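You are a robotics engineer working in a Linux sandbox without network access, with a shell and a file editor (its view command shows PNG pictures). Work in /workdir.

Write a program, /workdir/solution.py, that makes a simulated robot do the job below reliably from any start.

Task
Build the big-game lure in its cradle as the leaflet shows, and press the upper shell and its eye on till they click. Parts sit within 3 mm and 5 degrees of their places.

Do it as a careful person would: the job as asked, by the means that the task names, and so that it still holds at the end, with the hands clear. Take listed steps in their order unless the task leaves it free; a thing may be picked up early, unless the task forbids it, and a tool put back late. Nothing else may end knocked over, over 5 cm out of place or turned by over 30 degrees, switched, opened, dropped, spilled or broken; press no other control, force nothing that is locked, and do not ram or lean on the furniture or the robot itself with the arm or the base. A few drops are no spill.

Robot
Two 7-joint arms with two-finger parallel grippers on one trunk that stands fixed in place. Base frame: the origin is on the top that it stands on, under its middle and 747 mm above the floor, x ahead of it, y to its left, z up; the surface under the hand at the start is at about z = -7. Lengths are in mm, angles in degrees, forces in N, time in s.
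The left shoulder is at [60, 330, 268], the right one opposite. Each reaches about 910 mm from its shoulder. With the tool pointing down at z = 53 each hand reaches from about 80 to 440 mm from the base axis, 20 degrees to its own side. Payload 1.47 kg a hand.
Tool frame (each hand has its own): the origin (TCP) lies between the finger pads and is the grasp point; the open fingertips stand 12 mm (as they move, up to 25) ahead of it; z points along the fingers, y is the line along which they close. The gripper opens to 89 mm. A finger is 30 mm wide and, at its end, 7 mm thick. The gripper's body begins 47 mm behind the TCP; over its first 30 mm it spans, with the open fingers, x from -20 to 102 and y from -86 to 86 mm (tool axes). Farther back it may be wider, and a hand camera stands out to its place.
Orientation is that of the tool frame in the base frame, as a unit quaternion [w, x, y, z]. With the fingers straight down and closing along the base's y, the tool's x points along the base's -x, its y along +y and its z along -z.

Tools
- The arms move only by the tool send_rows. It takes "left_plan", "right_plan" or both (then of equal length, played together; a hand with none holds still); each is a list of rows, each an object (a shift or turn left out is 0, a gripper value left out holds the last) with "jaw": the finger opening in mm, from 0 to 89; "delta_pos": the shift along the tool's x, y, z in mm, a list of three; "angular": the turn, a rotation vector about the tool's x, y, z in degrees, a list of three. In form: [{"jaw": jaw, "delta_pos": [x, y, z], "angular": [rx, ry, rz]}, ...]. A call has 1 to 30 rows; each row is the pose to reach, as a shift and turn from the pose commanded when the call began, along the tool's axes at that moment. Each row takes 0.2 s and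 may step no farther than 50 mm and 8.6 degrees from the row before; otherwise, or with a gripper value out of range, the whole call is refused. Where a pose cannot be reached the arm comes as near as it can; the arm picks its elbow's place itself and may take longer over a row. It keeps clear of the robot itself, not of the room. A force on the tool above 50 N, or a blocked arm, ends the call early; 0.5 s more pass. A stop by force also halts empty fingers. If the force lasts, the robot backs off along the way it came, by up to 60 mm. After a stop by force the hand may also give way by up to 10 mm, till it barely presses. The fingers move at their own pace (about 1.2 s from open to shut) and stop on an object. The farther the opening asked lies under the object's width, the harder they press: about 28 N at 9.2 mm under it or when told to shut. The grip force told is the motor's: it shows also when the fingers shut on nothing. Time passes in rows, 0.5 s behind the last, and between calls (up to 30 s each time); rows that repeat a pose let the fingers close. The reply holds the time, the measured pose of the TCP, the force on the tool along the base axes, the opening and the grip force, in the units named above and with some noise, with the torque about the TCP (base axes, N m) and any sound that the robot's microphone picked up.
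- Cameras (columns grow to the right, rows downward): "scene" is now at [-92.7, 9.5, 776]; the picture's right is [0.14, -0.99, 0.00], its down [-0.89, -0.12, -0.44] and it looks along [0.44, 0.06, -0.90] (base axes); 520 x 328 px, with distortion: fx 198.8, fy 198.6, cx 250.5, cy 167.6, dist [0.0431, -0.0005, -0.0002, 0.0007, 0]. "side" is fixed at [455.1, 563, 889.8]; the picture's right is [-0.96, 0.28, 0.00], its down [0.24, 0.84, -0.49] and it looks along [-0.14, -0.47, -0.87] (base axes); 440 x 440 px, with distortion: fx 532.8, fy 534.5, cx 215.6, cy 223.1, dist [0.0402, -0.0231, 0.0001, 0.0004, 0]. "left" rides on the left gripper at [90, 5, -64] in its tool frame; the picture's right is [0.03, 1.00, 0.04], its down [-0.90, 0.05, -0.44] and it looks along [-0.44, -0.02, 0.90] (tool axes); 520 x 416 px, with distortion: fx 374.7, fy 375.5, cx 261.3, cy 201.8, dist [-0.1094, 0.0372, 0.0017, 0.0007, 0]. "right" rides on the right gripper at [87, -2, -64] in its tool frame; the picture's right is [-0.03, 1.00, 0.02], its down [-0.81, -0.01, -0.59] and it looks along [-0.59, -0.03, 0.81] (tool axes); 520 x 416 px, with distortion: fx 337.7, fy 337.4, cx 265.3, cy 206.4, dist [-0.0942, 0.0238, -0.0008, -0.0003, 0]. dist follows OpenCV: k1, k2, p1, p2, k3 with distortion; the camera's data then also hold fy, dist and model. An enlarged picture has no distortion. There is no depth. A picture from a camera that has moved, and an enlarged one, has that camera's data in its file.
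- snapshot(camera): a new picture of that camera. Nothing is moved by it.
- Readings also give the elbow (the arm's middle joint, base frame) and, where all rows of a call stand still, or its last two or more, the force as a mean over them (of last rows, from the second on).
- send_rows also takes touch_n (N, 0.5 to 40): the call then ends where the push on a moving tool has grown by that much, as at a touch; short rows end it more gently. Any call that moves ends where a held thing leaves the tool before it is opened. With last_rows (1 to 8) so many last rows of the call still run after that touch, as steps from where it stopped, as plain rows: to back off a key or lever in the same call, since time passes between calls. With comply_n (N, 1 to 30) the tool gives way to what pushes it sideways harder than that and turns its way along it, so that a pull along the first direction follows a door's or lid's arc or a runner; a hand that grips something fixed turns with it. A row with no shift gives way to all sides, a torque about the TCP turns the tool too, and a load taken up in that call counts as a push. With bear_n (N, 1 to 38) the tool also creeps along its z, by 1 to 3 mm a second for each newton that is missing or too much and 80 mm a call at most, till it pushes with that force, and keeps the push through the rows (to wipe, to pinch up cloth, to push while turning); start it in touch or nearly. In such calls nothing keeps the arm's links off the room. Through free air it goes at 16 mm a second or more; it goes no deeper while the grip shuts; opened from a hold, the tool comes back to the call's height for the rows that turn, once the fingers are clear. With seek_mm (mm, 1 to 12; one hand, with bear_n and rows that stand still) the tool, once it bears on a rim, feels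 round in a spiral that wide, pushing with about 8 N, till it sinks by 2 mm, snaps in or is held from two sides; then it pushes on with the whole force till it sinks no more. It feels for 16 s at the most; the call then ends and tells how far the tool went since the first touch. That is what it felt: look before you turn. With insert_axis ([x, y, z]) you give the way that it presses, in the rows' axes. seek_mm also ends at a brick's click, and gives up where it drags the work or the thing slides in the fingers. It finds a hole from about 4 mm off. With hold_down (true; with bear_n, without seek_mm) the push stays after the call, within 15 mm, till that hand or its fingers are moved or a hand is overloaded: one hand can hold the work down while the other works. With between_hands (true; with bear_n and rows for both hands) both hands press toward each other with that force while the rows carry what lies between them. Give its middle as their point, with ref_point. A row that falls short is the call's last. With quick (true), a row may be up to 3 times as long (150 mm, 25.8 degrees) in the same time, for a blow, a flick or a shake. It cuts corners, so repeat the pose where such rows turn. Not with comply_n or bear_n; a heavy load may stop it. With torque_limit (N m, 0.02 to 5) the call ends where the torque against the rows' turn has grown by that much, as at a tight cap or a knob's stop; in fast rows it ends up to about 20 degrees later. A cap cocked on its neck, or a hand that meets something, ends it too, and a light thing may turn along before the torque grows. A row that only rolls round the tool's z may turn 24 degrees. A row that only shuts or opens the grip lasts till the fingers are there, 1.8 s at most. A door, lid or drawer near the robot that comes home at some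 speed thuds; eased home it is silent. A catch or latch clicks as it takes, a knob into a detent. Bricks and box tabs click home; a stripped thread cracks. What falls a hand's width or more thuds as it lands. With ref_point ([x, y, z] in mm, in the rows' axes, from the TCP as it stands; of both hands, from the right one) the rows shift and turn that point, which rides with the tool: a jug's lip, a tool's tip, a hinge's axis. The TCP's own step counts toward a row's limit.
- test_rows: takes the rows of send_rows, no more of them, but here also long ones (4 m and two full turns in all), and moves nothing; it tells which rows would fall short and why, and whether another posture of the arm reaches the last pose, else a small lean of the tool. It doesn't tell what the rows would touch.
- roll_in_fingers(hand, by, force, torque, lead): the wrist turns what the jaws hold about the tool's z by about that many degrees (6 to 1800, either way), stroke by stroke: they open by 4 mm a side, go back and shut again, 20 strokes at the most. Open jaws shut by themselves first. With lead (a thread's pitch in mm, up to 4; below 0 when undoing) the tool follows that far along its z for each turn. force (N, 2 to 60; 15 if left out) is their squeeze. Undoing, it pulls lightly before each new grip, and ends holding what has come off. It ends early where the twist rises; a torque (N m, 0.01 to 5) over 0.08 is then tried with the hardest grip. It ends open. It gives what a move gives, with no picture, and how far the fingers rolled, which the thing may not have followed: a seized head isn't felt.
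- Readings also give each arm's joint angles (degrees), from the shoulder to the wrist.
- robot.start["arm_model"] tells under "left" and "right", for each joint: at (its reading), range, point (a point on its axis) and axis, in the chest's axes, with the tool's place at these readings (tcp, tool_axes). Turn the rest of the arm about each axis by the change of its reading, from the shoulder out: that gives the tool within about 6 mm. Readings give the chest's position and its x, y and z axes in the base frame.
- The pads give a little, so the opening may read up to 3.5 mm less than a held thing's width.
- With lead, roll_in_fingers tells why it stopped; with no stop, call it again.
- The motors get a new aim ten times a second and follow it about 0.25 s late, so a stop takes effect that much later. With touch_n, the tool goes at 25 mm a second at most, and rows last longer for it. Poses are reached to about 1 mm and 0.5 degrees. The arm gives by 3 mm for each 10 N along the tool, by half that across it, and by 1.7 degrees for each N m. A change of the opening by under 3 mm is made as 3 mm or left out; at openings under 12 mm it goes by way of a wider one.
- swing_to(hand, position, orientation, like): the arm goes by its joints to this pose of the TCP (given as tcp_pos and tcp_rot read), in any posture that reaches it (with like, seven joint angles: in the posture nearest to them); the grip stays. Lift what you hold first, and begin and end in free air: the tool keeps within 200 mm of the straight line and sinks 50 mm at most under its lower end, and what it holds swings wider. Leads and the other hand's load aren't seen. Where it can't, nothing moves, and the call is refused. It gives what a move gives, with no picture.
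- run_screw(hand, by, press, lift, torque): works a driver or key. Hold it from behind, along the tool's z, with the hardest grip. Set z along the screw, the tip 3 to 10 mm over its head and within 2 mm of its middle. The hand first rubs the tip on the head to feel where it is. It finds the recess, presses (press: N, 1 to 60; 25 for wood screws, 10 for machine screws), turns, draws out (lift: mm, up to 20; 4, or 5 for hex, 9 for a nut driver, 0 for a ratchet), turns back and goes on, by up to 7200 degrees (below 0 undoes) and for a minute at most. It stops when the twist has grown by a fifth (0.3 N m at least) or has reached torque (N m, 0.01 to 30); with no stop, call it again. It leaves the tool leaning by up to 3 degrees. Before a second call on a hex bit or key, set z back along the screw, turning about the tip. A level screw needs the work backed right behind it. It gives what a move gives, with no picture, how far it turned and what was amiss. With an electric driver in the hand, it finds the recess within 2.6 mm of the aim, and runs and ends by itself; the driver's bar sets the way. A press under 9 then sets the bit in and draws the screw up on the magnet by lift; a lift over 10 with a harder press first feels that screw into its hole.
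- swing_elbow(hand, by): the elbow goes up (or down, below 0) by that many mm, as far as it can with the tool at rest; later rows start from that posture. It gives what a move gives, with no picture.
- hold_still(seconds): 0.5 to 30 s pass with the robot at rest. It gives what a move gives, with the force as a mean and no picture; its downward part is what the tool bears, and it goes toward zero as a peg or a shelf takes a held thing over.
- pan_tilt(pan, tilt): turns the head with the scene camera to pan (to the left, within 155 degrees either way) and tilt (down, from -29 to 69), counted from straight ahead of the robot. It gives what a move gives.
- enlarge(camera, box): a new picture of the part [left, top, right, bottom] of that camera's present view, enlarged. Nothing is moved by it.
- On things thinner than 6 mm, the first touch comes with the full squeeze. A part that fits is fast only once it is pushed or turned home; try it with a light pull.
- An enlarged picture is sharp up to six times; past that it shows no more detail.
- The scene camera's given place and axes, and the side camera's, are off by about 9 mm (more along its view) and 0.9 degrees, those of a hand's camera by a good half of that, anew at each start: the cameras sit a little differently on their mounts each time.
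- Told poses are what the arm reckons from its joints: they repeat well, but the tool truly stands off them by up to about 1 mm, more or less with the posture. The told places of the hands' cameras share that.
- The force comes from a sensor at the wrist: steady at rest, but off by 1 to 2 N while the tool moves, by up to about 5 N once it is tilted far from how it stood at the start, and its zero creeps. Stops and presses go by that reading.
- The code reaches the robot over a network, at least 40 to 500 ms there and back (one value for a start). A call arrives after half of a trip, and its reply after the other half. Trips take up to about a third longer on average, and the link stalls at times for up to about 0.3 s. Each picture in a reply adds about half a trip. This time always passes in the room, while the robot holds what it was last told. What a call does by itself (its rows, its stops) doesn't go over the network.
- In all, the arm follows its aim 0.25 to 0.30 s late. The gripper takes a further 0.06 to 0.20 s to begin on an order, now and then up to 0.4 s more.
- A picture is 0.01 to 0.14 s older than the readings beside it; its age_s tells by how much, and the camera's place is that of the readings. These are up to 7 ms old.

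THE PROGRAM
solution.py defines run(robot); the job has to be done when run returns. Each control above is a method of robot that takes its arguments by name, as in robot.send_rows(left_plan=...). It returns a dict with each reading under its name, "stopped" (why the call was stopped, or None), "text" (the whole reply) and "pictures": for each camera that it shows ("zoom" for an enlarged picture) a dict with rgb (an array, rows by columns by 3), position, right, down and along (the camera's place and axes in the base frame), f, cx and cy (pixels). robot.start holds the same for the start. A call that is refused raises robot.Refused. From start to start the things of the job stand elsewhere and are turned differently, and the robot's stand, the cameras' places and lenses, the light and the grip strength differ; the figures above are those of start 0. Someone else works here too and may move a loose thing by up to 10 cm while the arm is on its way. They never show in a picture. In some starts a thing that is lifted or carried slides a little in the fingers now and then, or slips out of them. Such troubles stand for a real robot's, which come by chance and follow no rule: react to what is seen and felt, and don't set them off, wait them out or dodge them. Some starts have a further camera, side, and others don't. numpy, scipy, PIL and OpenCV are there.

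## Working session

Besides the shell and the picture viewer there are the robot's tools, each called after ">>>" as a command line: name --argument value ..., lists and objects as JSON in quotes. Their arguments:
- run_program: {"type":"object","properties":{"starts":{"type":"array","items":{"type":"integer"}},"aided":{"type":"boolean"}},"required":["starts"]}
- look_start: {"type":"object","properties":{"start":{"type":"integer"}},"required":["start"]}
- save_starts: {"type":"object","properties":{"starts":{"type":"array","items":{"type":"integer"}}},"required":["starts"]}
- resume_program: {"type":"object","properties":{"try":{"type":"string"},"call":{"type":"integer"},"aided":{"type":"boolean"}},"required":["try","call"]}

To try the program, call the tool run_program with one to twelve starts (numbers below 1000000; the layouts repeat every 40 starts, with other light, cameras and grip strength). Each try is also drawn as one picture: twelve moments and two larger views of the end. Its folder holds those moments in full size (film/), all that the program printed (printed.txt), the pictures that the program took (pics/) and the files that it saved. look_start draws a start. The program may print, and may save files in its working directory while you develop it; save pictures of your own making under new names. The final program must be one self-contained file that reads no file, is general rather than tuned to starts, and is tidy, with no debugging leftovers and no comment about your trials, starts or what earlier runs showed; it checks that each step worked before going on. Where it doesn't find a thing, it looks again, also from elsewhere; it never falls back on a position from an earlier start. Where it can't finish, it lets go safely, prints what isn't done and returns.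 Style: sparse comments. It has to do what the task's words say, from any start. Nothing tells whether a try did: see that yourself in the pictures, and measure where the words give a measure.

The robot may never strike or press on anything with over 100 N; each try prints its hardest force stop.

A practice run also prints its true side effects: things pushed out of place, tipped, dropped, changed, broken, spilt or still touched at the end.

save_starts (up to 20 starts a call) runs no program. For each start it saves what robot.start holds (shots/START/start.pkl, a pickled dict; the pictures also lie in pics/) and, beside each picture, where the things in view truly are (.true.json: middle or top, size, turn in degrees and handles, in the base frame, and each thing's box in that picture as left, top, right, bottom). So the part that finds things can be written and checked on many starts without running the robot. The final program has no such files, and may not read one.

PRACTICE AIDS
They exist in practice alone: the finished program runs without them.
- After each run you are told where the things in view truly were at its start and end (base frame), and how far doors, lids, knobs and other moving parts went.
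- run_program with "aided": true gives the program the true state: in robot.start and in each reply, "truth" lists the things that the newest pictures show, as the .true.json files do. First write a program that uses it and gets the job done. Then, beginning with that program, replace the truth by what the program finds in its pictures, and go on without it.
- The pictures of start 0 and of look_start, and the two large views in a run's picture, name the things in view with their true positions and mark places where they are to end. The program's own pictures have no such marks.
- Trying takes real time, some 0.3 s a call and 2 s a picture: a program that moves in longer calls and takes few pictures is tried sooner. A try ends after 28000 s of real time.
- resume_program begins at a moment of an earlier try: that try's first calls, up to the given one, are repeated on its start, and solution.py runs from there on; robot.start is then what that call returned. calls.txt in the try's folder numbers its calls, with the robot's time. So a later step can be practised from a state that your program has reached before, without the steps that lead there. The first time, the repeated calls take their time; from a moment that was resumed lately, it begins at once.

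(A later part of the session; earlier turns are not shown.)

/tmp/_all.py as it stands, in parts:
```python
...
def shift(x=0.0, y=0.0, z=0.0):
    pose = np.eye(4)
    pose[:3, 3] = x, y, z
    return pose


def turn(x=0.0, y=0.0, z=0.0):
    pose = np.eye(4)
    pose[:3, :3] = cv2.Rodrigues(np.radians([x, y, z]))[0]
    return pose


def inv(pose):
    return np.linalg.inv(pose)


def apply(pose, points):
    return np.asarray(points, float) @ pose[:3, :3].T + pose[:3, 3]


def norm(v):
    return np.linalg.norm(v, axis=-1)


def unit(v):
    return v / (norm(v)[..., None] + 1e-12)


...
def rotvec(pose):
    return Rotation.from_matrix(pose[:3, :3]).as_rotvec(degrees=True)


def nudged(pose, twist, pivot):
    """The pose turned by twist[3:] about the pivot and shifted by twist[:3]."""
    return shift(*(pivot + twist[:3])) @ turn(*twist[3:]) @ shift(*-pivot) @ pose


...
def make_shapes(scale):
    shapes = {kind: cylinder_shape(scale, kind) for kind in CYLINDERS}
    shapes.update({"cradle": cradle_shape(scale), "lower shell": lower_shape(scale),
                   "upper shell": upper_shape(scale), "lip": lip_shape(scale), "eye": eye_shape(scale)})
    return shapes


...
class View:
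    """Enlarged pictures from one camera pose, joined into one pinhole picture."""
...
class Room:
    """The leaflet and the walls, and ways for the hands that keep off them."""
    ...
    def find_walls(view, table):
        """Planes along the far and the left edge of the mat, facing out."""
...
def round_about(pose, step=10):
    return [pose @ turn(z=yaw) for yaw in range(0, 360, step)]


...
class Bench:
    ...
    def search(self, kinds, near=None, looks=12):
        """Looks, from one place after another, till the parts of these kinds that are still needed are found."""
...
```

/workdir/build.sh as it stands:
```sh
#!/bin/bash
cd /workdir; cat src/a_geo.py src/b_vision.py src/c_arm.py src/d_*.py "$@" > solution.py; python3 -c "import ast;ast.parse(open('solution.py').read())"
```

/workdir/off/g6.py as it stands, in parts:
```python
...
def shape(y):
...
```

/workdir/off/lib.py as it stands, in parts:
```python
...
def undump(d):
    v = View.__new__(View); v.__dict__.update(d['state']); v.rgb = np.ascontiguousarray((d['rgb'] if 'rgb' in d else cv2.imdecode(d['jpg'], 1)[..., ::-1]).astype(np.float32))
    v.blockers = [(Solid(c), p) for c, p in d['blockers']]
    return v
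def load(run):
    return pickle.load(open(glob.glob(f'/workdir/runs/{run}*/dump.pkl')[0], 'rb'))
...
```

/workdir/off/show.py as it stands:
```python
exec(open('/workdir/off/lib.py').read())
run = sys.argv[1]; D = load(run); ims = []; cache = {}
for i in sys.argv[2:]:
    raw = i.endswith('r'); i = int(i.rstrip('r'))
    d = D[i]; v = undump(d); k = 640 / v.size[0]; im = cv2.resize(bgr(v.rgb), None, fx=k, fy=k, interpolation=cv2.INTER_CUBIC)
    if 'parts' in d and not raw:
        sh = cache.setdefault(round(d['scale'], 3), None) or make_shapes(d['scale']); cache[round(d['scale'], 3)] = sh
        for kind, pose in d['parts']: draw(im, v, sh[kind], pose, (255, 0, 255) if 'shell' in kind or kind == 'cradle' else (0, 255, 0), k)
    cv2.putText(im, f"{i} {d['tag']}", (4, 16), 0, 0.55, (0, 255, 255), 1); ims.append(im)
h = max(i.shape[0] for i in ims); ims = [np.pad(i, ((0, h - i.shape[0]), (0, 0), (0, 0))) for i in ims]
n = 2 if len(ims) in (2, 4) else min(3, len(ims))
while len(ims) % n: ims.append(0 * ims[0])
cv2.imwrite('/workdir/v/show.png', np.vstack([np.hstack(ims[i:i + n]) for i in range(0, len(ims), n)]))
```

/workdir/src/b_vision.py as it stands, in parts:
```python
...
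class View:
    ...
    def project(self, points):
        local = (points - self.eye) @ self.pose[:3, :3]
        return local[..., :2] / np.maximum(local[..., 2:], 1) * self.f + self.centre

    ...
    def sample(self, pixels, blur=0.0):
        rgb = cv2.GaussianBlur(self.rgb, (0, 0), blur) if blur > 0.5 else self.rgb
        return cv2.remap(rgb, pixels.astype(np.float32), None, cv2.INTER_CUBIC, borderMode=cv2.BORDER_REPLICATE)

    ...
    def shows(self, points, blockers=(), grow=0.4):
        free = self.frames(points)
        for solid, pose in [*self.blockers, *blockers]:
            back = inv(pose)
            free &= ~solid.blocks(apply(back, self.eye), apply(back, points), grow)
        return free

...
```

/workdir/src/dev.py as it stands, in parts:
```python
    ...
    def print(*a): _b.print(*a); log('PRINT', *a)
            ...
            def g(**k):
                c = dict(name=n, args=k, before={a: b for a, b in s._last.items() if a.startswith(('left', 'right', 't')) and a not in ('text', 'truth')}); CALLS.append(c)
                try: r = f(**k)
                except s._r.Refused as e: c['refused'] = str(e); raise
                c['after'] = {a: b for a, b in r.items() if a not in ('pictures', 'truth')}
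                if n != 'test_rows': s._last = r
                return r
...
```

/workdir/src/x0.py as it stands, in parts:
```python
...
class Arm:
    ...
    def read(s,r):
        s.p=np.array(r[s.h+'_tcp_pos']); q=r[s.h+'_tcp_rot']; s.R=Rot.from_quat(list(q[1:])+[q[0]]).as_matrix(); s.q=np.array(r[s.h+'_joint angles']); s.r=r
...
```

View /workdir/v/a.png

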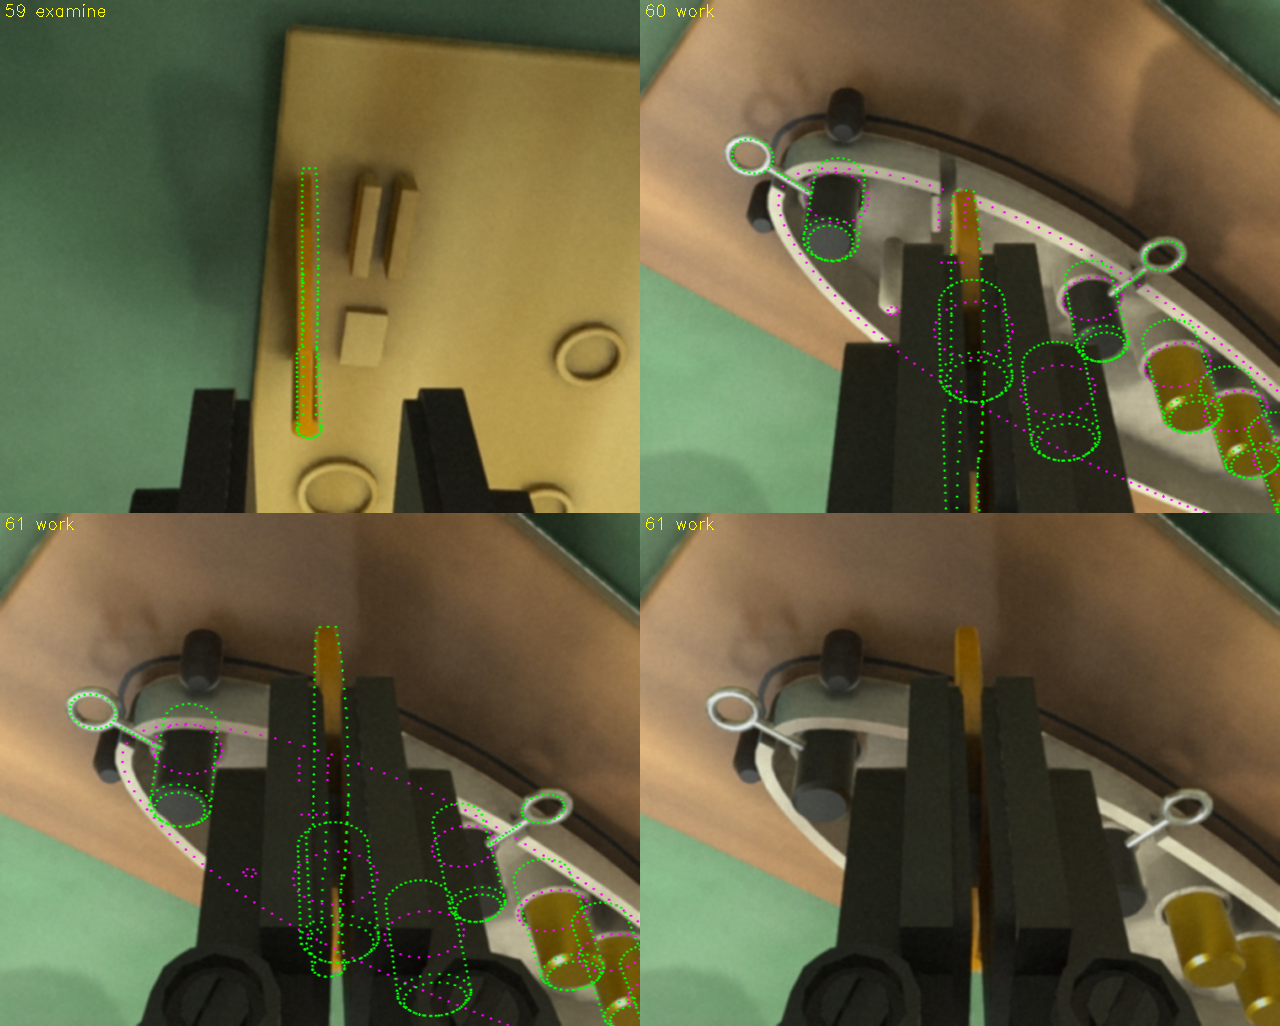

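View /workdir/v/show.png

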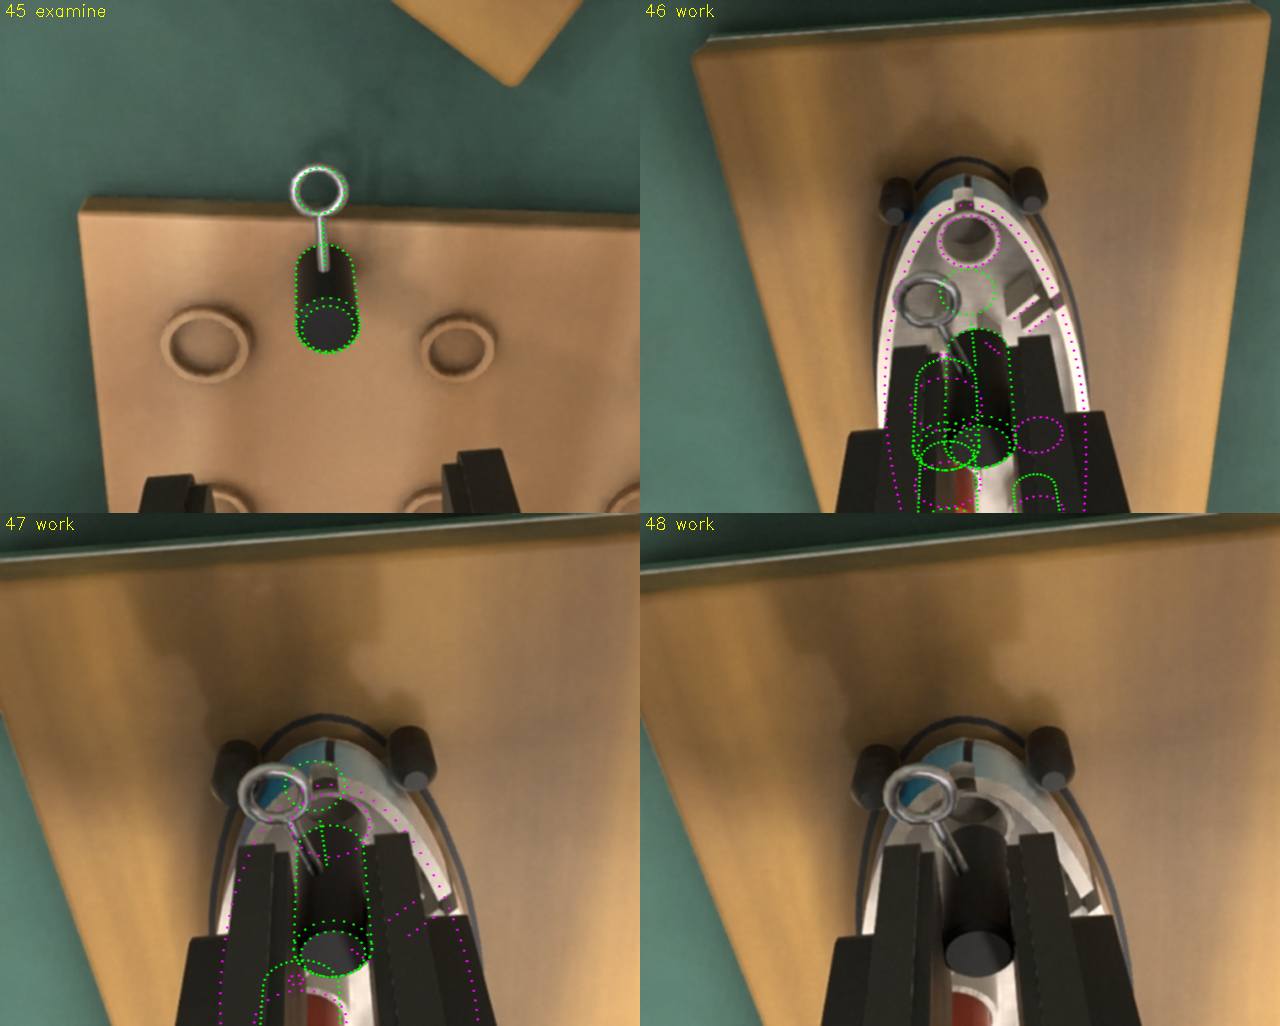

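```bash
cd /workdir
cat > off/ik1.py <<'E'
exec(open('/workdir/off/lib.py').read())
def fk(m, chest, q):
    T = shift(*chest); P, A = [], []
    for p, a, q0, qi in zip(m['point'], m['axis'], m['at'], q):
        p = np.array(p); a = unit(np.array(a)); P.append(apply(T, p)); A.append(T[:3, :3] @ a)
        T = T @ nudged(np.eye(4), np.r_[0, 0, 0, a * (qi - q0)], p)
    tool = shift(*m['tcp']); tool[:3, :3] = Rotation.from_matrix(np.array(m['tool_axes']).T).as_matrix()
    return T @ tool, np.array(P), np.array(A)
def jac(T, P, A): return np.r_[np.cross(A, T[:3, 3] - P).T / 1000, A.T]
def cases(pat):
    for f in sorted(glob.glob(f'/workdir/runs/{pat}*/calls.pkl')):
        M, chest, C = pickle.load(open(f, 'rb'))
        for c in C:
            if c['name'] != 'send_rows' or 'after' not in c or c['after']['stopped'] or len(c['args']) > 1: continue
            key = list(c['args'])[0]; side = key[:-5]
            yield M[side], chest, side, c['args'][key], np.array(c['before'][side + '_joint angles']), np.array(c['after'][side + '_joint angles']), c
def sim(m, chest, rows, q, sub=2):
    T0 = fk(m, chest, q)[0]; q = q.copy()
    for r in rows:
        G = T0 @ shift(*r['delta_pos']) @ turn(*r['angular'])
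        for _ in range(sub):
            T, P, A = fk(m, chest, q); e = np.r_[(G - T)[:3, 3] / 1000, np.radians(rotvec(G @ inv(T)))]
            q += np.degrees(np.linalg.pinv(jac(T, P, A)) @ e)
    return q
if __name__ == '__main__':
    n = 0
    for m, chest, side, rows, q0, q1, c in cases('012_start5'):
        q = sim(m, chest, rows, q0); T, P, A = fk(m, chest, q1); N = np.linalg.svd(jac(T, P, A))[2][-1]; N *= np.sign(N[2])
        n += 1
        if n < 40: print(side[0], len(rows), q0.round().astype(int), q1.round().astype(int), 'null %.1f' % ((q1 - q) @ N), 'elbow err %.0f' % norm(fk(m, chest, q)[1][3] - P[3]), '%.0f' % norm(P[3] - c['after'][side + '_elbow']))
E
python3 off/ik1.py
```

```text
l 4 [  28   11   13   99   -3   71 -138] [  30   -5   15  108    1   77 -136] null 0.3 elbow err 1 1
r 2 [-71 -15   0 113   0  82 108] [-71 -15   0 113   0  82 108] null 0.0 elbow err 0 1
r 15 [-25 -46   0 144   0  83   0] [  8 -14  39 134  12  52 -10] null -2.6 elbow err 3 1
r 9 [  8 -14  39 134  12  52 -10] [ 15   2  44 127 -13  60 -44] null -1.1 elbow err 1 1
r 13 [ 15   2  44 127 -13  60 -44] [  19   -7   24  105   15   97 -143] null 0.7 elbow err 1 1
r 7 [  19   -7   24  105   15   97 -143] [  16  -14   45  147    0   40 -105] null 0.4 elbow err 1 1
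r 21 [  16  -14   45  147    0   40 -105] [ -4 -46  78 156  42  32  34] null 0.4 elbow err 0 1
r 4 [ -4 -46  78 156  42  32  34] [-11 -59  86 149  41  46  59] null 0.9 elbow err 3 0
r 11 [ 59  -8  11 149 -41  46 121] [ 48 -33 -11 146  -2  65 119] null -0.6 elbow err 1 0
r 7 [ 48 -33 -11 146  -2  65 119] [ 52  -3  -1 145   0  38 130] null 2.8 elbow err 1 0
r 1 [ 52  -3  -1 145   0  38 130] [ 52  -3  -1 145   0  38 130] null 0.0 elbow err 1 1
r 3 [ 51   5  -1 147   0  28 130] [ 51  -3  -1 145   0  38 130] null 0.6 elbow err 1 1
r 13 [ 51  -3  -1 145   0  38 130] [ 44 -23 -38 128 -14  71  14] null -1.2 elbow err 2 0
r 4 [  1 -17   0 128   0  69   2] [  2 -31   0 131   0  80   2] null -0.2 elbow err 1 1
l 13 [  0 -46   0 144   0  83   0] [ 23   2  31 121  -1  52  -2] null -1.3 elbow err 0 1
l 9 [ 23   2  31 121  -1  52  -2] [ 22  11  25 124   6  54  47] null -0.5 elbow err 0 0
l 13 [ 22  11  25 124   6  54  47] [ 24  -3  38 104 -11  94 142] null 0.6 elbow err 2 1
l 7 [ 24  -3  38 104 -11  94 142] [ 23  -4  25 141  18  41  94] null 0.4 elbow err 1 1
l 21 [ 23  -4  25 141  18  41  94] [ 34  -1  11 143  44  32 -94] null 0.2 elbow err 1 0
l 4 [ 34  -1  11 143  44  32 -94] [  31    6    9  134   42   46 -118] null 0.6 elbow err 0 0
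l 10 [  31    6    9  134   42   46 -118] [  46  -17   25  133    3   60 -117] null 0.8 elbow err 1 0
l 7 [  46  -17   25  133    3   60 -117] [  38    6   17  134   -2   40 -128] null -0.2 elbow err 1 0
l 1 [  38    6   17  134   -2   40 -128] [  38    6   17  134   -2   40 -128] null -0.0 elbow err 1 0
l 3 [  39   14   16  135   -7   32 -124] [  38    6   18  134   -3   41 -128] null 0.3 elbow err 0 0
l 21 [  38    6   18  134   -3   41 -128] [  8 -16   7 132   2  64 -10] null 0.9 elbow err 2 1
l 4 [  8 -16   7 132   2  64 -10] [  3 -15   6 128   2  67   8] null -0.0 elbow err 0 1
l 7 [  3 -15   6 128   2  67   8] [ -1  -9  11 136   2  53  54] null -0.2 elbow err 0 1
l 11 [ -1  -9  11 136   2  53  54] [ -4  -7  22 148   5  40 139] null -0.2 elbow err 0 0
l 2 [ -4  -7  22 148   5  40 139] [ -4  -7  22 148   4  39 140] null 0.0 elbow err 1 1
l 2 [ -4  -7  22 148   4  39 140] [ -5  -1  22 149   2  32 140] null -0.3 elbow err 0 0
l 1 [ -5   5  21 150  -3  26 144] [ -5   5  21 150  -4  26 145] null -0.2 elbow err 1 1
l 7 [ -5   5  21 150  -4  26 145] [ -4  -7  21 148   4  39 139] null -0.7 elbow err 0 1
l 21 [ -4  -7  21 148   4  39 139] [ 13   8  32 131  -6  42   6] null -1.4 elbow err 1 0
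l 8 [ 13   8  32 131  -6  42   6] [ 15  19  39 120 -16  46 -37] null -0.5 elbow err 1 1
l 4 [ 15  19  39 120 -16  46 -37] [ 15  10  43 132 -10  42 -36] null -0.3 elbow err 1 1
l 1 [ 19  18  38 132 -20  35 -28] [ 19  18  38 132 -20  35 -28] null 0.0 elbow err 0 1
l 9 [ 19  18  38 132 -20  35 -28] [ 14   8  44 130  -8  44 -37] null -0.4 elbow err 1 0
l 13 [ 14   8  44 130  -8  44 -37] [ 15   4  34 120  -3  56  40] null -1.2 elbow err 0 1
l 5 [ 15   4  34 120  -3  56  40] [ 14  -2  34 104   1  77  37] null -0.7 elbow err 0 1
```

```bash
cd /workdir && cat > off/ik2.py <<'E'
__name__ = 'x'; exec(open('/workdir/off/ik1.py').read())
E = []; Q = []
for m, chest, side, rows, q0, q1, c in cases('012'):
    Q.append(q1)
    if len(rows) < 4: continue
    q = sim(m, chest, rows, q0, 1); T, P, A = fk(m, chest, q1); e = norm(fk(m, chest, q)[1][3] - P[3]); E.append(e)
    if e > 10: print(side[0], len(rows), q0.round().astype(int), q1.round().astype(int), q.round().astype(int), 'elbow err %.0f' % e)
print(len(E), np.percentile(E, [50, 90, 99])); print(np.min(Q, 0), np.max(Q, 0))
import collections, re
cnt = collections.Counter()
for f in sorted(glob.glob('/workdir/runs/012*/calls.pkl')):
    M, chest, C = pickle.load(open(f, 'rb'))
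    for c in C:
        if c['name'] == 'test_rows' and 'after' in c:
            t = c['after']['text']; g = re.search(r'\(row \d+: ([^;]*)', t); cnt[g.group(1) if g else t[:60]] += 1
        if 'refused' in c: cnt[c['name'] + c['refused'][:150]] += 1
print(cnt)
E
python3 off/ik2.py
```

```text
r 13 [ -1 -45  38 169  20  56 103] [-11  13  73 132 -26  54 143] [-20  11  82 132 -25  54 142] elbow err 12
r 21 [-11  12  73 131 -24  54 141] [-94  80 122 166 -56  99   4] [-88  88 120 165 -59 107   9] elbow err 53
r 13 [ 36 -12  -2 155   0  37  46] [  80  -37 -100  178  -65  -12  -25] [ 77 -39 -95 180 -53 -10 -36] elbow err 12
r 8 [ 128  -38 -138  176  -39  -35  -53] [ 78 -41 -98 176 -75  -5 -16] [  80  -38 -100  174  -82   -8   -9] elbow err 14
r 13 [ 78 -41 -98 176 -75  -5 -16] [ 85  54 -46  76  16 106 -31] [ 207  -53 -136   74  -32  112    6] elbow err 184
r 13 [ -6 -44  39 167  22  59 111] [-56 -21 115 124  14  54 121] [-354  143  218  211 -404  -17  389] elbow err 551
r 21 [  11  -54  -44  169  -18   67 -108] [ 59   0  -1 136 -24  52 123] [-32 -23  89 137   5  49 102] elbow err 113
r 21 [ 52 -20  27 160 -18  63 -36] [ 60  26  33 122 -80  72 141] [-23 -56 109 129  -8  29  99] elbow err 285
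770 [1.13 3.08 9.71]
[ -94.3  -70.5 -138.2   71.5  -85.1  -35.1 -171.8] [127.7  79.9 122.9 181.3  66.6 106.9 150.8]
Counter({'every row is in reach': 901, 'the arm would meet the other arm': 7, 'joint 4 at its end (1 is at the shoulder)': 1})
```

```bash
cd /workdir && ls runs/011_start7/film/ | tail -5; python3 -c "
import cv2; im=cv2.imread('runs/011_start7/film.png'); cv2.imwrite('v/a.png', cv2.resize(im[600:,:640],None,fx=1.5,fy=1.5))"
```

```text
07_91s.png
08_105s.png
09_111s.png
10_123s.png
11_135s.png
```

View /workdir/v/a.png

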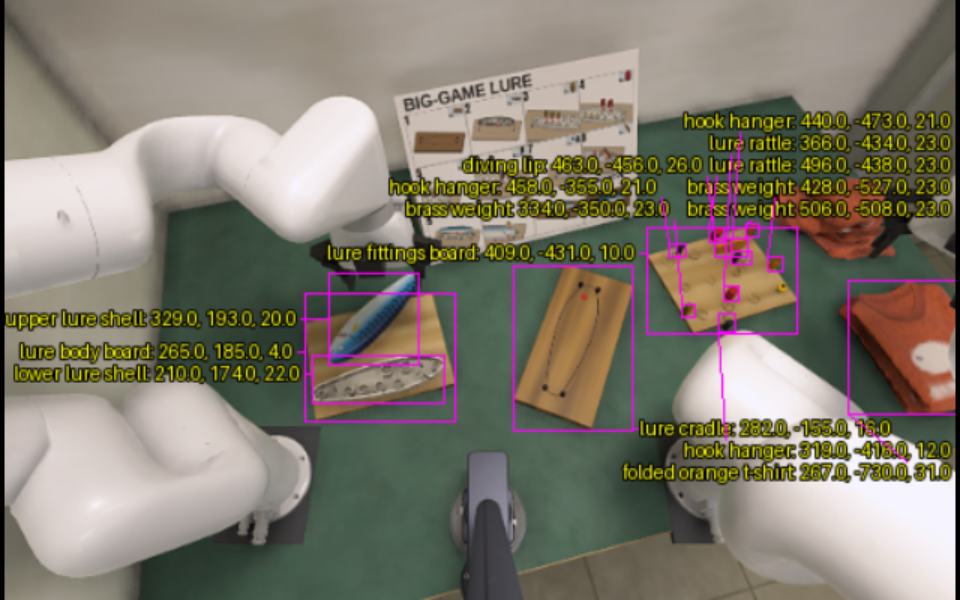

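```bash
cd /workdir && cat > solution.py <<'E'
def run(robot):
    print({k: v for k, v in robot.start.items() if k.startswith('left')})
E
grep -l "blocked" runs/*/log.txt runs/*/printed.txt 2>/dev/null
```

```text
runs/011_start7/log.txt
runs/009_start25/printed.txt
runs/011_start7/printed.txt
```

>>> resume_program --try "011_start7" --call 103 --aided true

```text
start 7: the program ran to its end; ended at 135 s after 0 calls; force stops 0; side effects: pressed on wallx+ with the arm or base; picture: runs/013_start7/film.png
truly, at the start (base frame, mm): lure cradle middle [282.0, -155.0, 16.0], turned -22.0 degrees; lower lure shell middle [210.0, 174.0, 22.0], turned -75.0 degrees; brass weight middle [506.0, -508.0, 23.0], turned 160.0 degrees; brass weight middle [428.0, -527.0, 23.0], turned -93.0 degrees; brass weight middle [334.0, -350.0, 23.0], turned -102.0 degrees; lure rattle middle [496.0, -438.0, 23.0], turned 128.0 degrees; lure rattle middle [366.0, -434.0, 23.0], turned -165.0 degrees; hook hanger middle [319.0, -416.0, 12.0], turned 12.0 degrees; hook hanger middle [458.0, -355.0, 21.0], turned 119.0 degrees; hook hanger middle [440.0, -473.0, 21.0], turned -109.0 degrees; diving lip middle [463.0, -456.0, 26.0], turned -82.0 degrees; upper lure shell middle [329.0, 193.0, 20.0], turned 141.0 degrees; lure eye middle [377.0, -526.0, 22.0], turned -72.0 degrees; lure fittings board middle [409.0, -431.0, 10.0], turned -72.0 degrees; lure leaflet middle [595.0, -74.0, 132.0], turned -74.0 degrees; orange t-shirt middle [538.0, -678.0, 31.0], its own corners (two of the hem, then the upper outer ends) [[561.0, -753.0, 1.0], [535.0, -685.0, 1.0], [622.0, -607.0, 0.0], [476.0, -749.0, 0.0]], the middle of its top edge [539.0, -591.0, 4.0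], 21% lying open
truly, at the end (base frame, mm): lure cradle middle [282.0, -155.0, 16.0], turned -22.0 degrees; lower lure shell middle [210.0, 174.0, 22.0], turned -75.0 degrees; brass weight middle [506.0, -508.0, 23.0], turned 160.0 degrees; brass weight middle [428.0, -527.0, 23.0], turned -93.0 degrees; brass weight middle [334.0, -350.0, 23.0], turned -102.0 degrees; lure rattle middle [496.0, -438.0, 23.0], turned 128.0 degrees; lure rattle middle [366.0, -434.0, 23.0], turned -165.0 degrees; hook hanger middle [319.0, -416.0, 12.0], turned 12.0 degrees; hook hanger middle [458.0, -355.0, 21.0], turned 119.0 degrees; hook hanger middle [440.0, -473.0, 21.0], turned -109.0 degrees; diving lip middle [463.0, -456.0, 26.0], turned -82.0 degrees; upper lure shell middle [329.0, 193.0, 20.0], turned 141.0 degrees; lure eye middle [377.0, -526.0, 22.0], turned -72.0 degrees; lure body board middle [265.0, 185.0, 4.0], turned -75.0 degrees; folded orange t-shirt middle [267.0, -730.0, 31.0], turned -75.0 degrees; lure fittings board middle [409.0, -431.0, 10.0], turned -72.0 degrees
{'left_tcp_pos': [301.3, 144.9, 188.9], 'left_tcp_rot': [-0.004, 1.0, 0.027, 0.002], 'left_ft_force': [0.1, 0.0, 0.2], 'left_wrist_torque': [0.0, 0.0, 0.01], 'left_opening': 88.8, 'left_grasp_force': 0.0, 'left_joint angles': [45.0, -30.9, -6.8, 151.9, -4.6, 59.0, 44.7], 'left_elbow': [-11.1, 408.9, 546.0], "left joints allow a turn about the tool's z of": [280.0, -180.0]}
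```

```bash
cd /workdir && grep -n -i -B2 -A3 "blocked" runs/009_start25/printed.txt | cut -c1-300 | head -20; tail -5 runs/009_start25/log.txt | cut -c1-300; tail -2 runs/009_start25/calls.txt; cat > /tmp/w.py <<'E'
exec(open('/workdir/off/lib.py').read())
for s in (25, 7, 4, 19):
    st = pickle.load(open(f'shots/{s}/start.pkl', 'rb')); w = Room.find_walls(View([st['pictures']['scene']]), -3); print(s, w.ravel(), w[:, :3] @ [60, 330, 0] + w[:, 3])
E
python3 /tmp/w.py
```

```text
12-  File "solution.py", line 607, in follow
13-    raise Trouble(f"the {self.side} arm did not arrive ({reply['stopped'] or 'out of reach'})")
14:<run_path>.Trouble: the left arm did not arrive (stopped in row 4 (left hand): the arm was blocked (forearm on something outside); the commanded pose is now the measured one)
swung [  58.  -25.   -0.  140.   39.   52. -108.] [  58.   31.    1.  100.   38.   52. -107.] 97.0
TEST 2 left hand would fall short: row 2 (row 2: the arm would meet the other arm; short by 87.0 mm and 39.0 degrees; no clear posture reaches the last pose from here)
skip -140 0.0
calibrated [ -4.79  -0.17 -10.53] [-0.24 -0.26  0.37] [ 263.4  -245.63   11.08] -96.78785974760359 288.8963933446081 0.3165748036417815
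survey [290.    38.88 -10.32] 0.0 0 0 [ 58.7  -1.8 -19.4 114.6  -0.5  67.3  39.5]
88 105.7 s enlarge
89 108.4 s send_rows
25 [   0.99   -0.11    0.   -710.9     0.11    0.99    0.   -512.37] [-689.12 -177.67]
7 [   0.97    0.25    0.   -699.46   -0.25    0.97    0.   -451.35] [-558.3  -147.09]
4 [   0.99    0.16    0.   -703.26   -0.16    0.99    0.   -462.6 ] [-591.66 -146.3 ]
19 [   1.     -0.05    0.   -714.15    0.05    1.      0.   -563.34] [-670.22 -230.82]
```

>>> resume_program --try "009_start25" --call 89 --aided true

```text
start 25: the program ran to its end; ended at 109 s after 0 calls; force stops 0; side effects: none; picture: runs/014_start25/film.png
truly, at the start (base frame, mm): lure cradle middle [254.0, -244.0, 8.0], turned -97.0 degrees; lower lure shell middle [336.0, 63.0, 13.0], turned -84.0 degrees; brass weight middle [322.0, -500.0, -2.0], turned 76.0 degrees; brass weight middle [270.0, -423.0, 5.0], turned -110.0 degrees; brass weight middle [210.0, -476.0, 13.0], turned -82.0 degrees; lure rattle middle [308.0, -444.0, 13.0], turned 71.0 degrees; lure rattle middle [224.0, -452.0, 16.0], turned 108.0 degrees; hook hanger middle [207.0, -622.0, 12.0], turned -43.0 degrees; hook hanger middle [229.0, -509.0, 12.0], turned 119.0 degrees; hook hanger middle [133.0, -535.0, 12.0], turned 84.0 degrees; diving lip middle [279.0, -581.0, 17.0], turned -110.0 degrees; upper lure shell middle [243.0, 96.0, 10.0], turned -101.0 degrees; lure eye middle [142.0, -601.0, 11.0], turned -100.0 degrees; folded orange t-shirt middle [-23.0, -767.0, 22.0], turned -96.0 degrees; folded orange t-shirt middle [-13.0, -764.0, 1.0], turned -98.0 degrees; orange t-shirt middle [249.0, -812.0, 23.0], its own corners (two of the hem, then the upper outer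 ends) [[244.0, -891.0, -8.0], [244.0, -818.0, -8.0], [353.0, -774.0, -8.0], [166.0, -857.0, -8.0]], the middle of its top edge [281.0, -731.0, -4.0], 21% lying open
truly, at the end (base frame, mm): lure cradle middle [254.0, -244.0, 8.0], turned -97.0 degrees; lower lure shell middle [336.0, 63.0, 13.0], turned -84.0 degrees; brass weight middle [322.0, -500.0, -2.0], turned 76.0 degrees; brass weight middle [270.0, -423.0, 5.0], turned -110.0 degrees; brass weight middle [210.0, -476.0, 13.0], turned -82.0 degrees; lure rattle middle [308.0, -444.0, 13.0], turned 71.0 degrees; lure rattle middle [224.0, -452.0, 16.0], turned 108.0 degrees; hook hanger middle [207.0, -622.0, 12.0], turned -43.0 degrees; hook hanger middle [229.0, -509.0, 12.0], turned 119.0 degrees; hook hanger middle [133.0, -535.0, 12.0], turned 84.0 degrees; diving lip middle [279.0, -581.0, 17.0], turned -110.0 degrees; upper lure shell middle [243.0, 96.0, 10.0], turned -101.0 degrees; lure eye middle [142.0, -601.0, 11.0], turned -100.0 degrees; lure body board middle [282.0, 82.0, -5.0], turned -101.0 degrees; lure leaflet middle [509.0, -326.0, 123.0], turned -97.0 degrees; lure fittings board middle [212.0, -530.0, 0.0], turned -100.0 degrees
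{'left_tcp_pos': [385.5, 124.1, 262.6], 'left_tcp_rot': [0.0, 1.0, 0.0, -0.003], 'left_ft_force': [-0.1, 0.0, -0.2], 'left_wrist_torque': [0.01, 0.0, 0.0], 'left_opening': 88.8, 'left_grasp_force': 0.1, 'left_joint angles': [53.7, -18.3, -19.2, 128.7, -6.2, 69.0, 37.7], 'left_elbow': [47.1, 377.0, 561.9], "left joints allow a turn about the tool's z of": [260.0, -140.0]}
```

```bash
cd /workdir && ./build.sh src/dev.py; grep -A14 "plan hanger at -91" runs/012_start22/log.txt | head -14 | cut -c1-170; grep -h "CHECK hanger\|CHECK lip\|CHECK eye\|CHECK upper" runs/012_start{22,1,8}/log.txt | cut -d' ' -f5-; n=$(grep -A1 -m1 "plan hanger at -91" runs/012_start22/log.txt | tail -1 | awk '{print $3}'); python3 off/show.py 012_start22 $n $((n+1)) $((n+2)) $((n+5))
```

```text
607 plan hanger at -91 mm right 1.67 tool [276.03 -234.85 47.26|-179.9 0.0 173.0] grip [0.00 0.00 40.18|180.0 0.0 -15.0] put [347.47 39.46 60.34|180.0 0.0 -4.8]
614   view 52 examine hanger 0.65 [276.48 -235.09 6.76|-0.2 -0.1 -167.4] moved [ 0.45 -0.24 -0.32] foot 9.44
618   view 53 examine hanger 0.58 [276.59 -234.95 7.18|-0.0 -0.1 -158.9] moved [0.13 0.18 0.42] foot 9.87
618 plan hanger at -91 mm right 3.48 tool [270.76 -234.00 47.37|-180.0 -0.1 171.1] grip [5.20 -3.00 40.18|180.0 0.0 -30.0] put [353.11 37.43 60.34|180.0 0.0 -19.8]
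630 gripped 10.80 10.76 from 26.76 off [0.38 0.15 -0.02|0.1 -0.0 0.4] [-0.2 -0.3  0.4]
639 held 0.77 [0.43 0.27 0.45] [ 0.28  0.27 -0.03] open 10.80
639   view 54 work 0.89 [-0.88 0.27 0.21|-0.1 0.0 0.1]
645 held 0.73 [ 0.02  0.08 -0.01] [-0.29  0.07 -0.09] open 10.80
645   view 55 work 0.74 [-0.18 -0.06 0.15|-0.0 -0.0 -0.1]
653 lowered True [-0.01 -0.42 1.33|0.2 -0.0 -0.1] [-0.5 -0.2  0.4]
657   view 56 work 0.86 [-0.14 -0.06 -0.06|0.0 0.0 0.2]
657   view 57 CHECK hanger at -91 mm 0.66 [0.10 0.15 -0.54|-0.1 0.1 -0.8]
657 plan lip right 1.40 tool [391.34 -284.39 53.19|-179.8 -2.9 94.4] grip [31.64 -0.00 29.29|180.0 -10.0 180.0] put [173.28 39.00 63.04|180.0 -10.0 -39.8]
662   view 58 examine lip 0.81 [388.23 -256.70 18.61|0.4 -6.9 -85.4] moved [-0.8 -0.  -1.7] foot 7.79
44 CHECK hanger at 91 mm 0.79 [-0.05 -0.02 -0.04|0.0 -0.1 0.3]
51 CHECK hanger at 28 mm 0.67 [0.05 -0.12 0.16|0.1 -0.1 0.1]
57 CHECK hanger at -91 mm 0.66 [0.10 0.15 -0.54|-0.1 0.1 -0.8]
63 CHECK lip 0.73 [-0.05 -0.34 -1.36|0.3 -0.0 -0.2]
67 CHECK upper shell 0.80 [-0.18 0.22 0.57|-0.3 0.1 0.0]
73 CHECK eye 0.99 [-0.10 0.05 -0.06|-0.0 -0.0 0.2]
45 CHECK hanger at 91 mm 0.70 [-0.03 0.06 0.27|-0.0 -0.1 0.0]
52 CHECK hanger at 28 mm 0.88 [-0.03 0.06 0.16|-0.0 -0.1 0.2]
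58 CHECK hanger at -91 mm 0.81 [0.01 -0.01 0.24|-0.1 -0.1 -1.1]
66 CHECK lip 0.67 [-0.00 -0.23 -0.19|-0.2 -0.0 0.3]
70 CHECK upper shell 0.76 [0.05 1.88 0.84|-0.1 -0.0 -0.0]
76 CHECK eye 0.97 [0.00 -0.01 0.17|0.0 0.0 -0.0]
48 CHECK hanger at 91 mm 0.79 [-0.05 0.00 -0.42|-0.0 -0.0 0.2]
54 CHECK hanger at 28 mm 0.80 [-0.03 0.04 -0.39|-0.0 -0.1 0.5]
60 CHECK hanger at -91 mm 0.86 [-0.05 -0.01 -0.29|0.0 -0.0 0.3]
66 CHECK lip 0.71 [-0.00 0.22 0.11|0.1 0.0 -0.2]
70 CHECK upper shell 0.76 [1.31 -0.63 0.84|-0.5 -0.2 -0.6]
76 CHECK eye 0.98 [-0.01 0.01 0.11|0.0 -0.0 -0.1]
```

View /workdir/v/show.png

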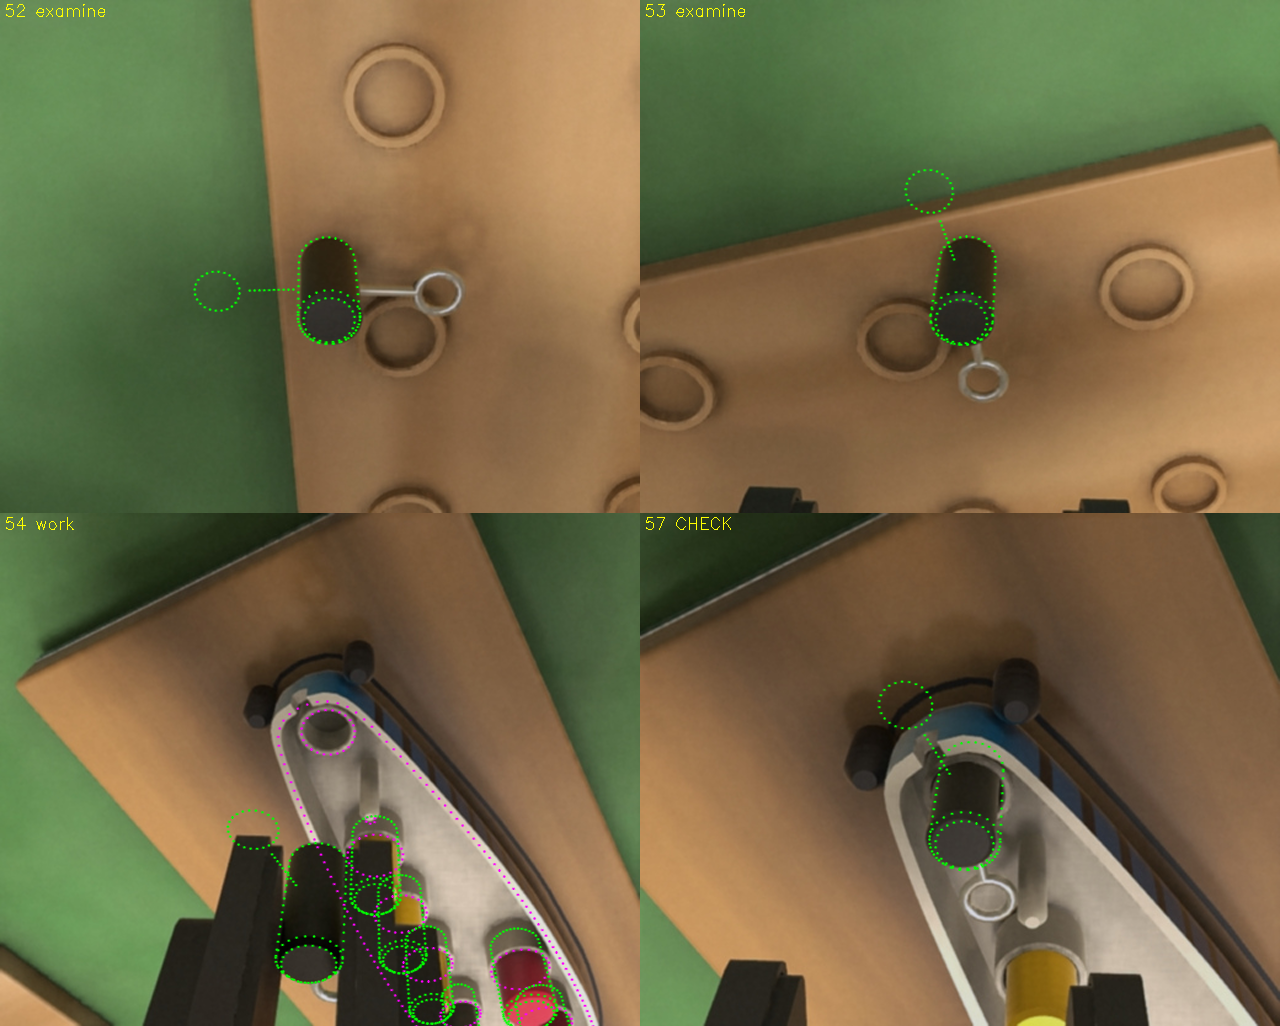

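```bash
cd /workdir
cat > /tmp/s.py <<'E'
exec(open('/workdir/off/lib.py').read())
def pose(r, s):
    w, x, y, z = r[s + '_tcp_rot']; p = shift(*r[s + '_tcp_pos']); p[:3, :3] = Rotation.from_quat([x, y, z, w]).as_matrix(); return p
import collections; G = collections.defaultdict(list)
for f in sorted(glob.glob('/workdir/runs/012*/calls.pkl')):
    M, chest, C = pickle.load(open(f, 'rb')); prev = None
    for c in C:
        if c['name'] != 'send_rows' or 'after' not in c: continue
        key = [k for k in c['args'] if 'plan' in k][0]; s = key[:-5]; r = c['args'][key][-1]; a, b = pose(c['before'], s), pose(c['after'], s)
        d = a[:3, :3] @ r['delta_pos']; e = (b - a)[:3, 3] - d
        kind = 'still' if norm(d) < 1e-6 else 'settle' if norm(d) < 2 else 'down3' if d[2] < 0 and norm(d) < 5 else 'down' if d[2] < -0.9 * norm(d) else 'up' if d[2] > 0.9 * norm(d) else 'move'
        if c['after']['stopped']: kind += '!'
        if 'bear_n' not in c['args']: G[prev, kind].append(e)
        prev = kind
for k, e in G.items():
    if len(e) > 12: e = np.array(e); print(k, len(e), 'mean', e.mean(0), 'rms', np.sqrt((e ** 2).mean(0)))
E
python3 /tmp/s.py
cat >> src/b_vision.py <<'E'


def with_ring(shape, pose, views, blockers=()):
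    """A hanger's pose, turned about its axis to where the views show its ring, and how clearly they do."""
    wire = shape.marks[norm(shape.marks[:, 6:9]) == 0]
    poses = round_about(pose, 2)
    points = np.concatenate([apply(turned, wire[:, :3]) for turned in poses])
    tangents = np.concatenate([wire[:, 3:6] @ turned[:3, :3].T for turned in poses])
    total = count = 0
    for view in views:
        across = unit(np.cross(tangents, points - view.eye)) * wire[0, 9]
        colours = view.sample(view.project(np.array([points + d * across for d in (-1.9, 1.9, -0.6, 0, 0.6)])))
        ridge = np.minimum(norm(colours[2:] - colours[0]), norm(colours[2:] - colours[1])).max(0)
        ridge = np.clip((ridge - 0.5 * norm(colours[0] - colours[1]) - 4) / 25, 0, 1)
        seen = view.shows(points, [*blockers, (shape.solids[0], pose)])
        total, count = total + (ridge * seen).reshape(len(poses), -1).sum(1), count + seen.reshape(len(poses), -1).sum(1)
    scores = total / (count + 10)
    global SC; SC = scores
    return poses[scores.argmax()], scores.max()
E
cat > /tmp/r.py <<'E'
exec(open('/workdir/off/lib.py').read())
for f in sorted(glob.glob('/workdir/runs/01[12]*/dump.pkl')):
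    D = pickle.load(open(f, 'rb')); sh = None; o = []
    for i, d in enumerate(D):
        if 'parts' not in d: continue
        kind, pose = d['parts'][-1 if d['tag'] == 'work' else 0]
        if kind != 'hanger' or d['tag'] == 'work' and i + 1 < len(D) and D[i + 1]['tag'] == 'CHECK': continue
        sh = sh or make_shapes(d['scale']); p, sc = with_ring(sh[kind], pose, [undump(d)]); k = SC.argmax(); second = np.roll(SC, -k)[12:-12].max()
        o.append('%s%d:%+.0f/%.2f/%.2f' % (d['tag'][0], i, rotvec(inv(pose) @ p)[2], sc, second))
    print(f.split('/')[-2][4:], *o[:13])
E
python3 /tmp/r.py
```

```text
('move', 'still') 30 mean [ 0.08 -0.14  0.14] rms [0.36 0.26 0.21]
('move', 'move') 215 mean [ 0.04  0.1  -0.01] rms [0.45 0.5  0.44]
('move', 'up') 28 mean [-0.05 -0.05  0.2 ] rms [0.63 0.47 0.37]
('up', 'down') 29 mean [-0.1   0.14  0.01] rms [0.6  0.43 0.31]
('down', 'move') 23 mean [ 0.1  -0.19 -0.09] rms [0.4  0.52 0.46]
('move', 'down3') 20 mean [-0.09  0.11 -0.1 ] rms [0.41 0.5  0.4 ]
('still', 'down') 32 mean [-0.09 -0.03 -0.  ] rms [0.36 0.39 0.36]
('down', 'down3') 110 mean [ 0.08 -0.02  0.01] rms [0.35 0.44 0.36]
('down3', 'settle') 147 mean [ 0.05  0.05 -0.01] rms [0.39 0.47 0.38]
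('settle', 'settle') 257 mean [ 0.01 -0.02  0.03] rms [0.48 0.45 0.48]
('settle', 'down!') 158 mean [0.11 0.15 7.31] rms [0.38 0.47 8.69]
('down!', 'up') 79 mean [-0.17 -0.05  0.06] rms [0.47 0.53 0.36]
('up', 'move') 218 mean [ 0.02  0.   -0.22] rms [0.7  0.54 0.74]
('move', 'down') 50 mean [-0.03  0.1  -0.  ] rms [0.4  0.46 0.37]
('move', 'settle') 141 mean [ 0.06 -0.1   0.02] rms [0.39 0.45 0.42]
('settle', 'down') 144 mean [-0.2  -0.07 -0.03] rms [0.47 0.42 0.45]
('down', 'down') 99 mean [ 0.27  0.06 -0.03] rms [0.45 0.37 0.38]
('down', 'settle') 78 mean [0.07 0.09 0.07] rms [0.45 0.41 0.44]
('settle', 'still') 66 mean [-0.06  0.02 -0.05] rms [0.32 0.22 0.19]
('still', 'up') 203 mean [-0.25 -0.03 -0.76] rms [0.54 0.59 3.66]
('down!', 'still') 94 mean [-0.06 -0.02 -0.06] rms [0.25 0.27 0.09]
('up', 'up') 41 mean [-0.02 -0.01 -0.08] rms [0.52 0.53 0.93]
('down', 'still') 39 mean [ 0.01 -0.01  0.02] rms [0.1  0.1  0.18]
('up', 'down3') 50 mean [ 0.02 -0.18  0.04] rms [0.4  0.44 0.41]
('down3', 'down!') 22 mean [0.34 0.11 6.25] rms [0.43 0.43 6.62]
start10 e38:-2/0.77/0.24 e39:+0/0.77/0.20 w40:-2/0.63/0.28 w41:-2/0.69/0.19 w42:-0/0.73/0.23 C44:-2/0.75/0.17 e45:-0/0.74/0.18 e46:+0/0.75/0.17 w47:-0/0.63/0.18 w48:-4/0.47/0.30 C50:-0/0.77/0.17 e51:-2/0.77/0.30 e52:-0/0.75/0.23
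start15 e37:+2/0.70/0.09 e38:-2/0.77/0.14 w39:-2/0.64/0.26 w40:+0/0.77/0.30 w41:-0/0.77/0.23 C43:+2/0.77/0.14 e44:+0/0.76/0.24 e45:+4/0.77/0.20 w46:+0/0.53/0.19 w47:-8/0.51/0.25 C49:-2/0.69/0.20 e50:+2/0.75/0.24 e51:+0/0.53/0.06
start22
start3 e39:-0/0.77/0.18 e40:+0/0.62/0.28 w41:+2/0.59/0.29 w42:+2/0.61/0.29 C44:-2/0.77/0.17 e45:+10/0.41/0.22 e46:-4/0.48/0.20 w47:+0/0.53/0.25 w48:-0/0.62/0.23 C50:-0/0.76/0.18 e51:-2/0.46/0.04 e52:+2/0.73/0.07 w53:-2/0.38/0.37
start35
start7
start0 e39:-2/0.76/0.13 e40:-0/0.77/0.08 w41:+0/0.66/0.27 w42:-2/0.67/0.20 w43:-2/0.73/0.21 C45:-4/0.77/0.18 e46:+2/0.77/0.20 e47:+2/0.75/0.25 w48:-0/0.54/0.32 w49:+0/0.49/0.34 C51:-2/0.76/0.22 e52:-4/0.76/0.28 e53:-0/0.77/0.24
start1 e39:+6/0.77/0.16 e40:+2/0.77/0.23 w41:+2/0.63/0.34 w42:+2/0.67/0.27 w43:+2/0.70/0.23 C45:+0/0.76/0.15 e46:+2/0.77/0.23 e47:-0/0.77/0.12 w48:+2/0.59/0.22 w49:-0/0.61/0.32 w50:-0/0.61/0.33 C52:+0/0.75/0.15 e53:+0/0.71/0.14
start13 e40:+2/0.74/0.14 e41:-0/0.77/0.11 w42:+0/0.66/0.37 w43:+2/0.55/0.30 C45:-2/0.75/0.18 e46:-2/0.74/0.13 e47:+2/0.77/0.10 w48:+0/0.57/0.33 w49:+0/0.54/0.37 w50:+0/0.51/0.50 w51:+0/0.51/0.50 w52:-174/0.54/0.49 w53:-0/0.53/0.39
start16 e45:-0/0.77/0.25 e46:-0/0.71/0.09 w47:-0/0.68/0.34 w48:-2/0.60/0.31 C50:+0/0.77/0.15 e51:+0/0.77/0.15 e52:+2/0.77/0.09 w53:-4/0.42/0.24 w54:-0/0.53/0.31 w55:+0/0.69/0.23 w56:+0/0.53/0.32 w57:+0/0.57/0.30 w58:+0/0.57/0.30
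start22 e39:-4/0.77/0.18 e40:+0/0.77/0.26 w41:-2/0.61/0.33 w42:-0/0.61/0.32 C44:+4/0.75/0.18 e45:+2/0.74/0.24 e46:+0/0.71/0.11 w47:+0/0.39/0.18 w48:+0/0.37/0.21 w49:-0/0.39/0.20 C51:+2/0.70/0.17 e52:+174/0.77/0.12 e53:+172/0.72/0.19
start35 e44:-2/0.77/0.28 e45:+2/0.75/0.23 w46:+24/0.46/0.30 w47:+14/0.58/0.28 w48:+14/0.57/0.20 w49:+12/0.54/0.36 w50:+16/0.53/0.33 w51:+12/0.59/0.33 w52:+14/0.56/0.33 w53:+14/0.58/0.34 w54:+12/0.59/0.33
start5 e37:+2/0.77/0.17 e38:-0/0.75/0.15 w39:+2/0.57/0.33 w40:+2/0.58/0.33 C42:-2/0.77/0.18 e43:-2/0.77/0.10 e44:+0/0.77/0.08 w45:+0/0.52/0.20 w46:+0/0.51/0.34 w47:-2/0.51/0.36 C49:-2/0.66/0.19 e50:-154/0.27/0.14 e51:-2/0.77/0.30
start8 e43:+0/0.74/0.32 e44:-0/0.59/0.14 w45:-2/0.64/0.25 w46:-4/0.48/0.23 C48:+2/0.76/0.20 e49:+0/0.63/0.26 e50:+2/0.77/0.22 w51:-0/0.58/0.23 w52:-4/0.47/0.22 C54:-4/0.53/0.19 e55:+2/0.75/0.22 e56:+0/0.77/0.26 w57:+0/0.71/0.38
```

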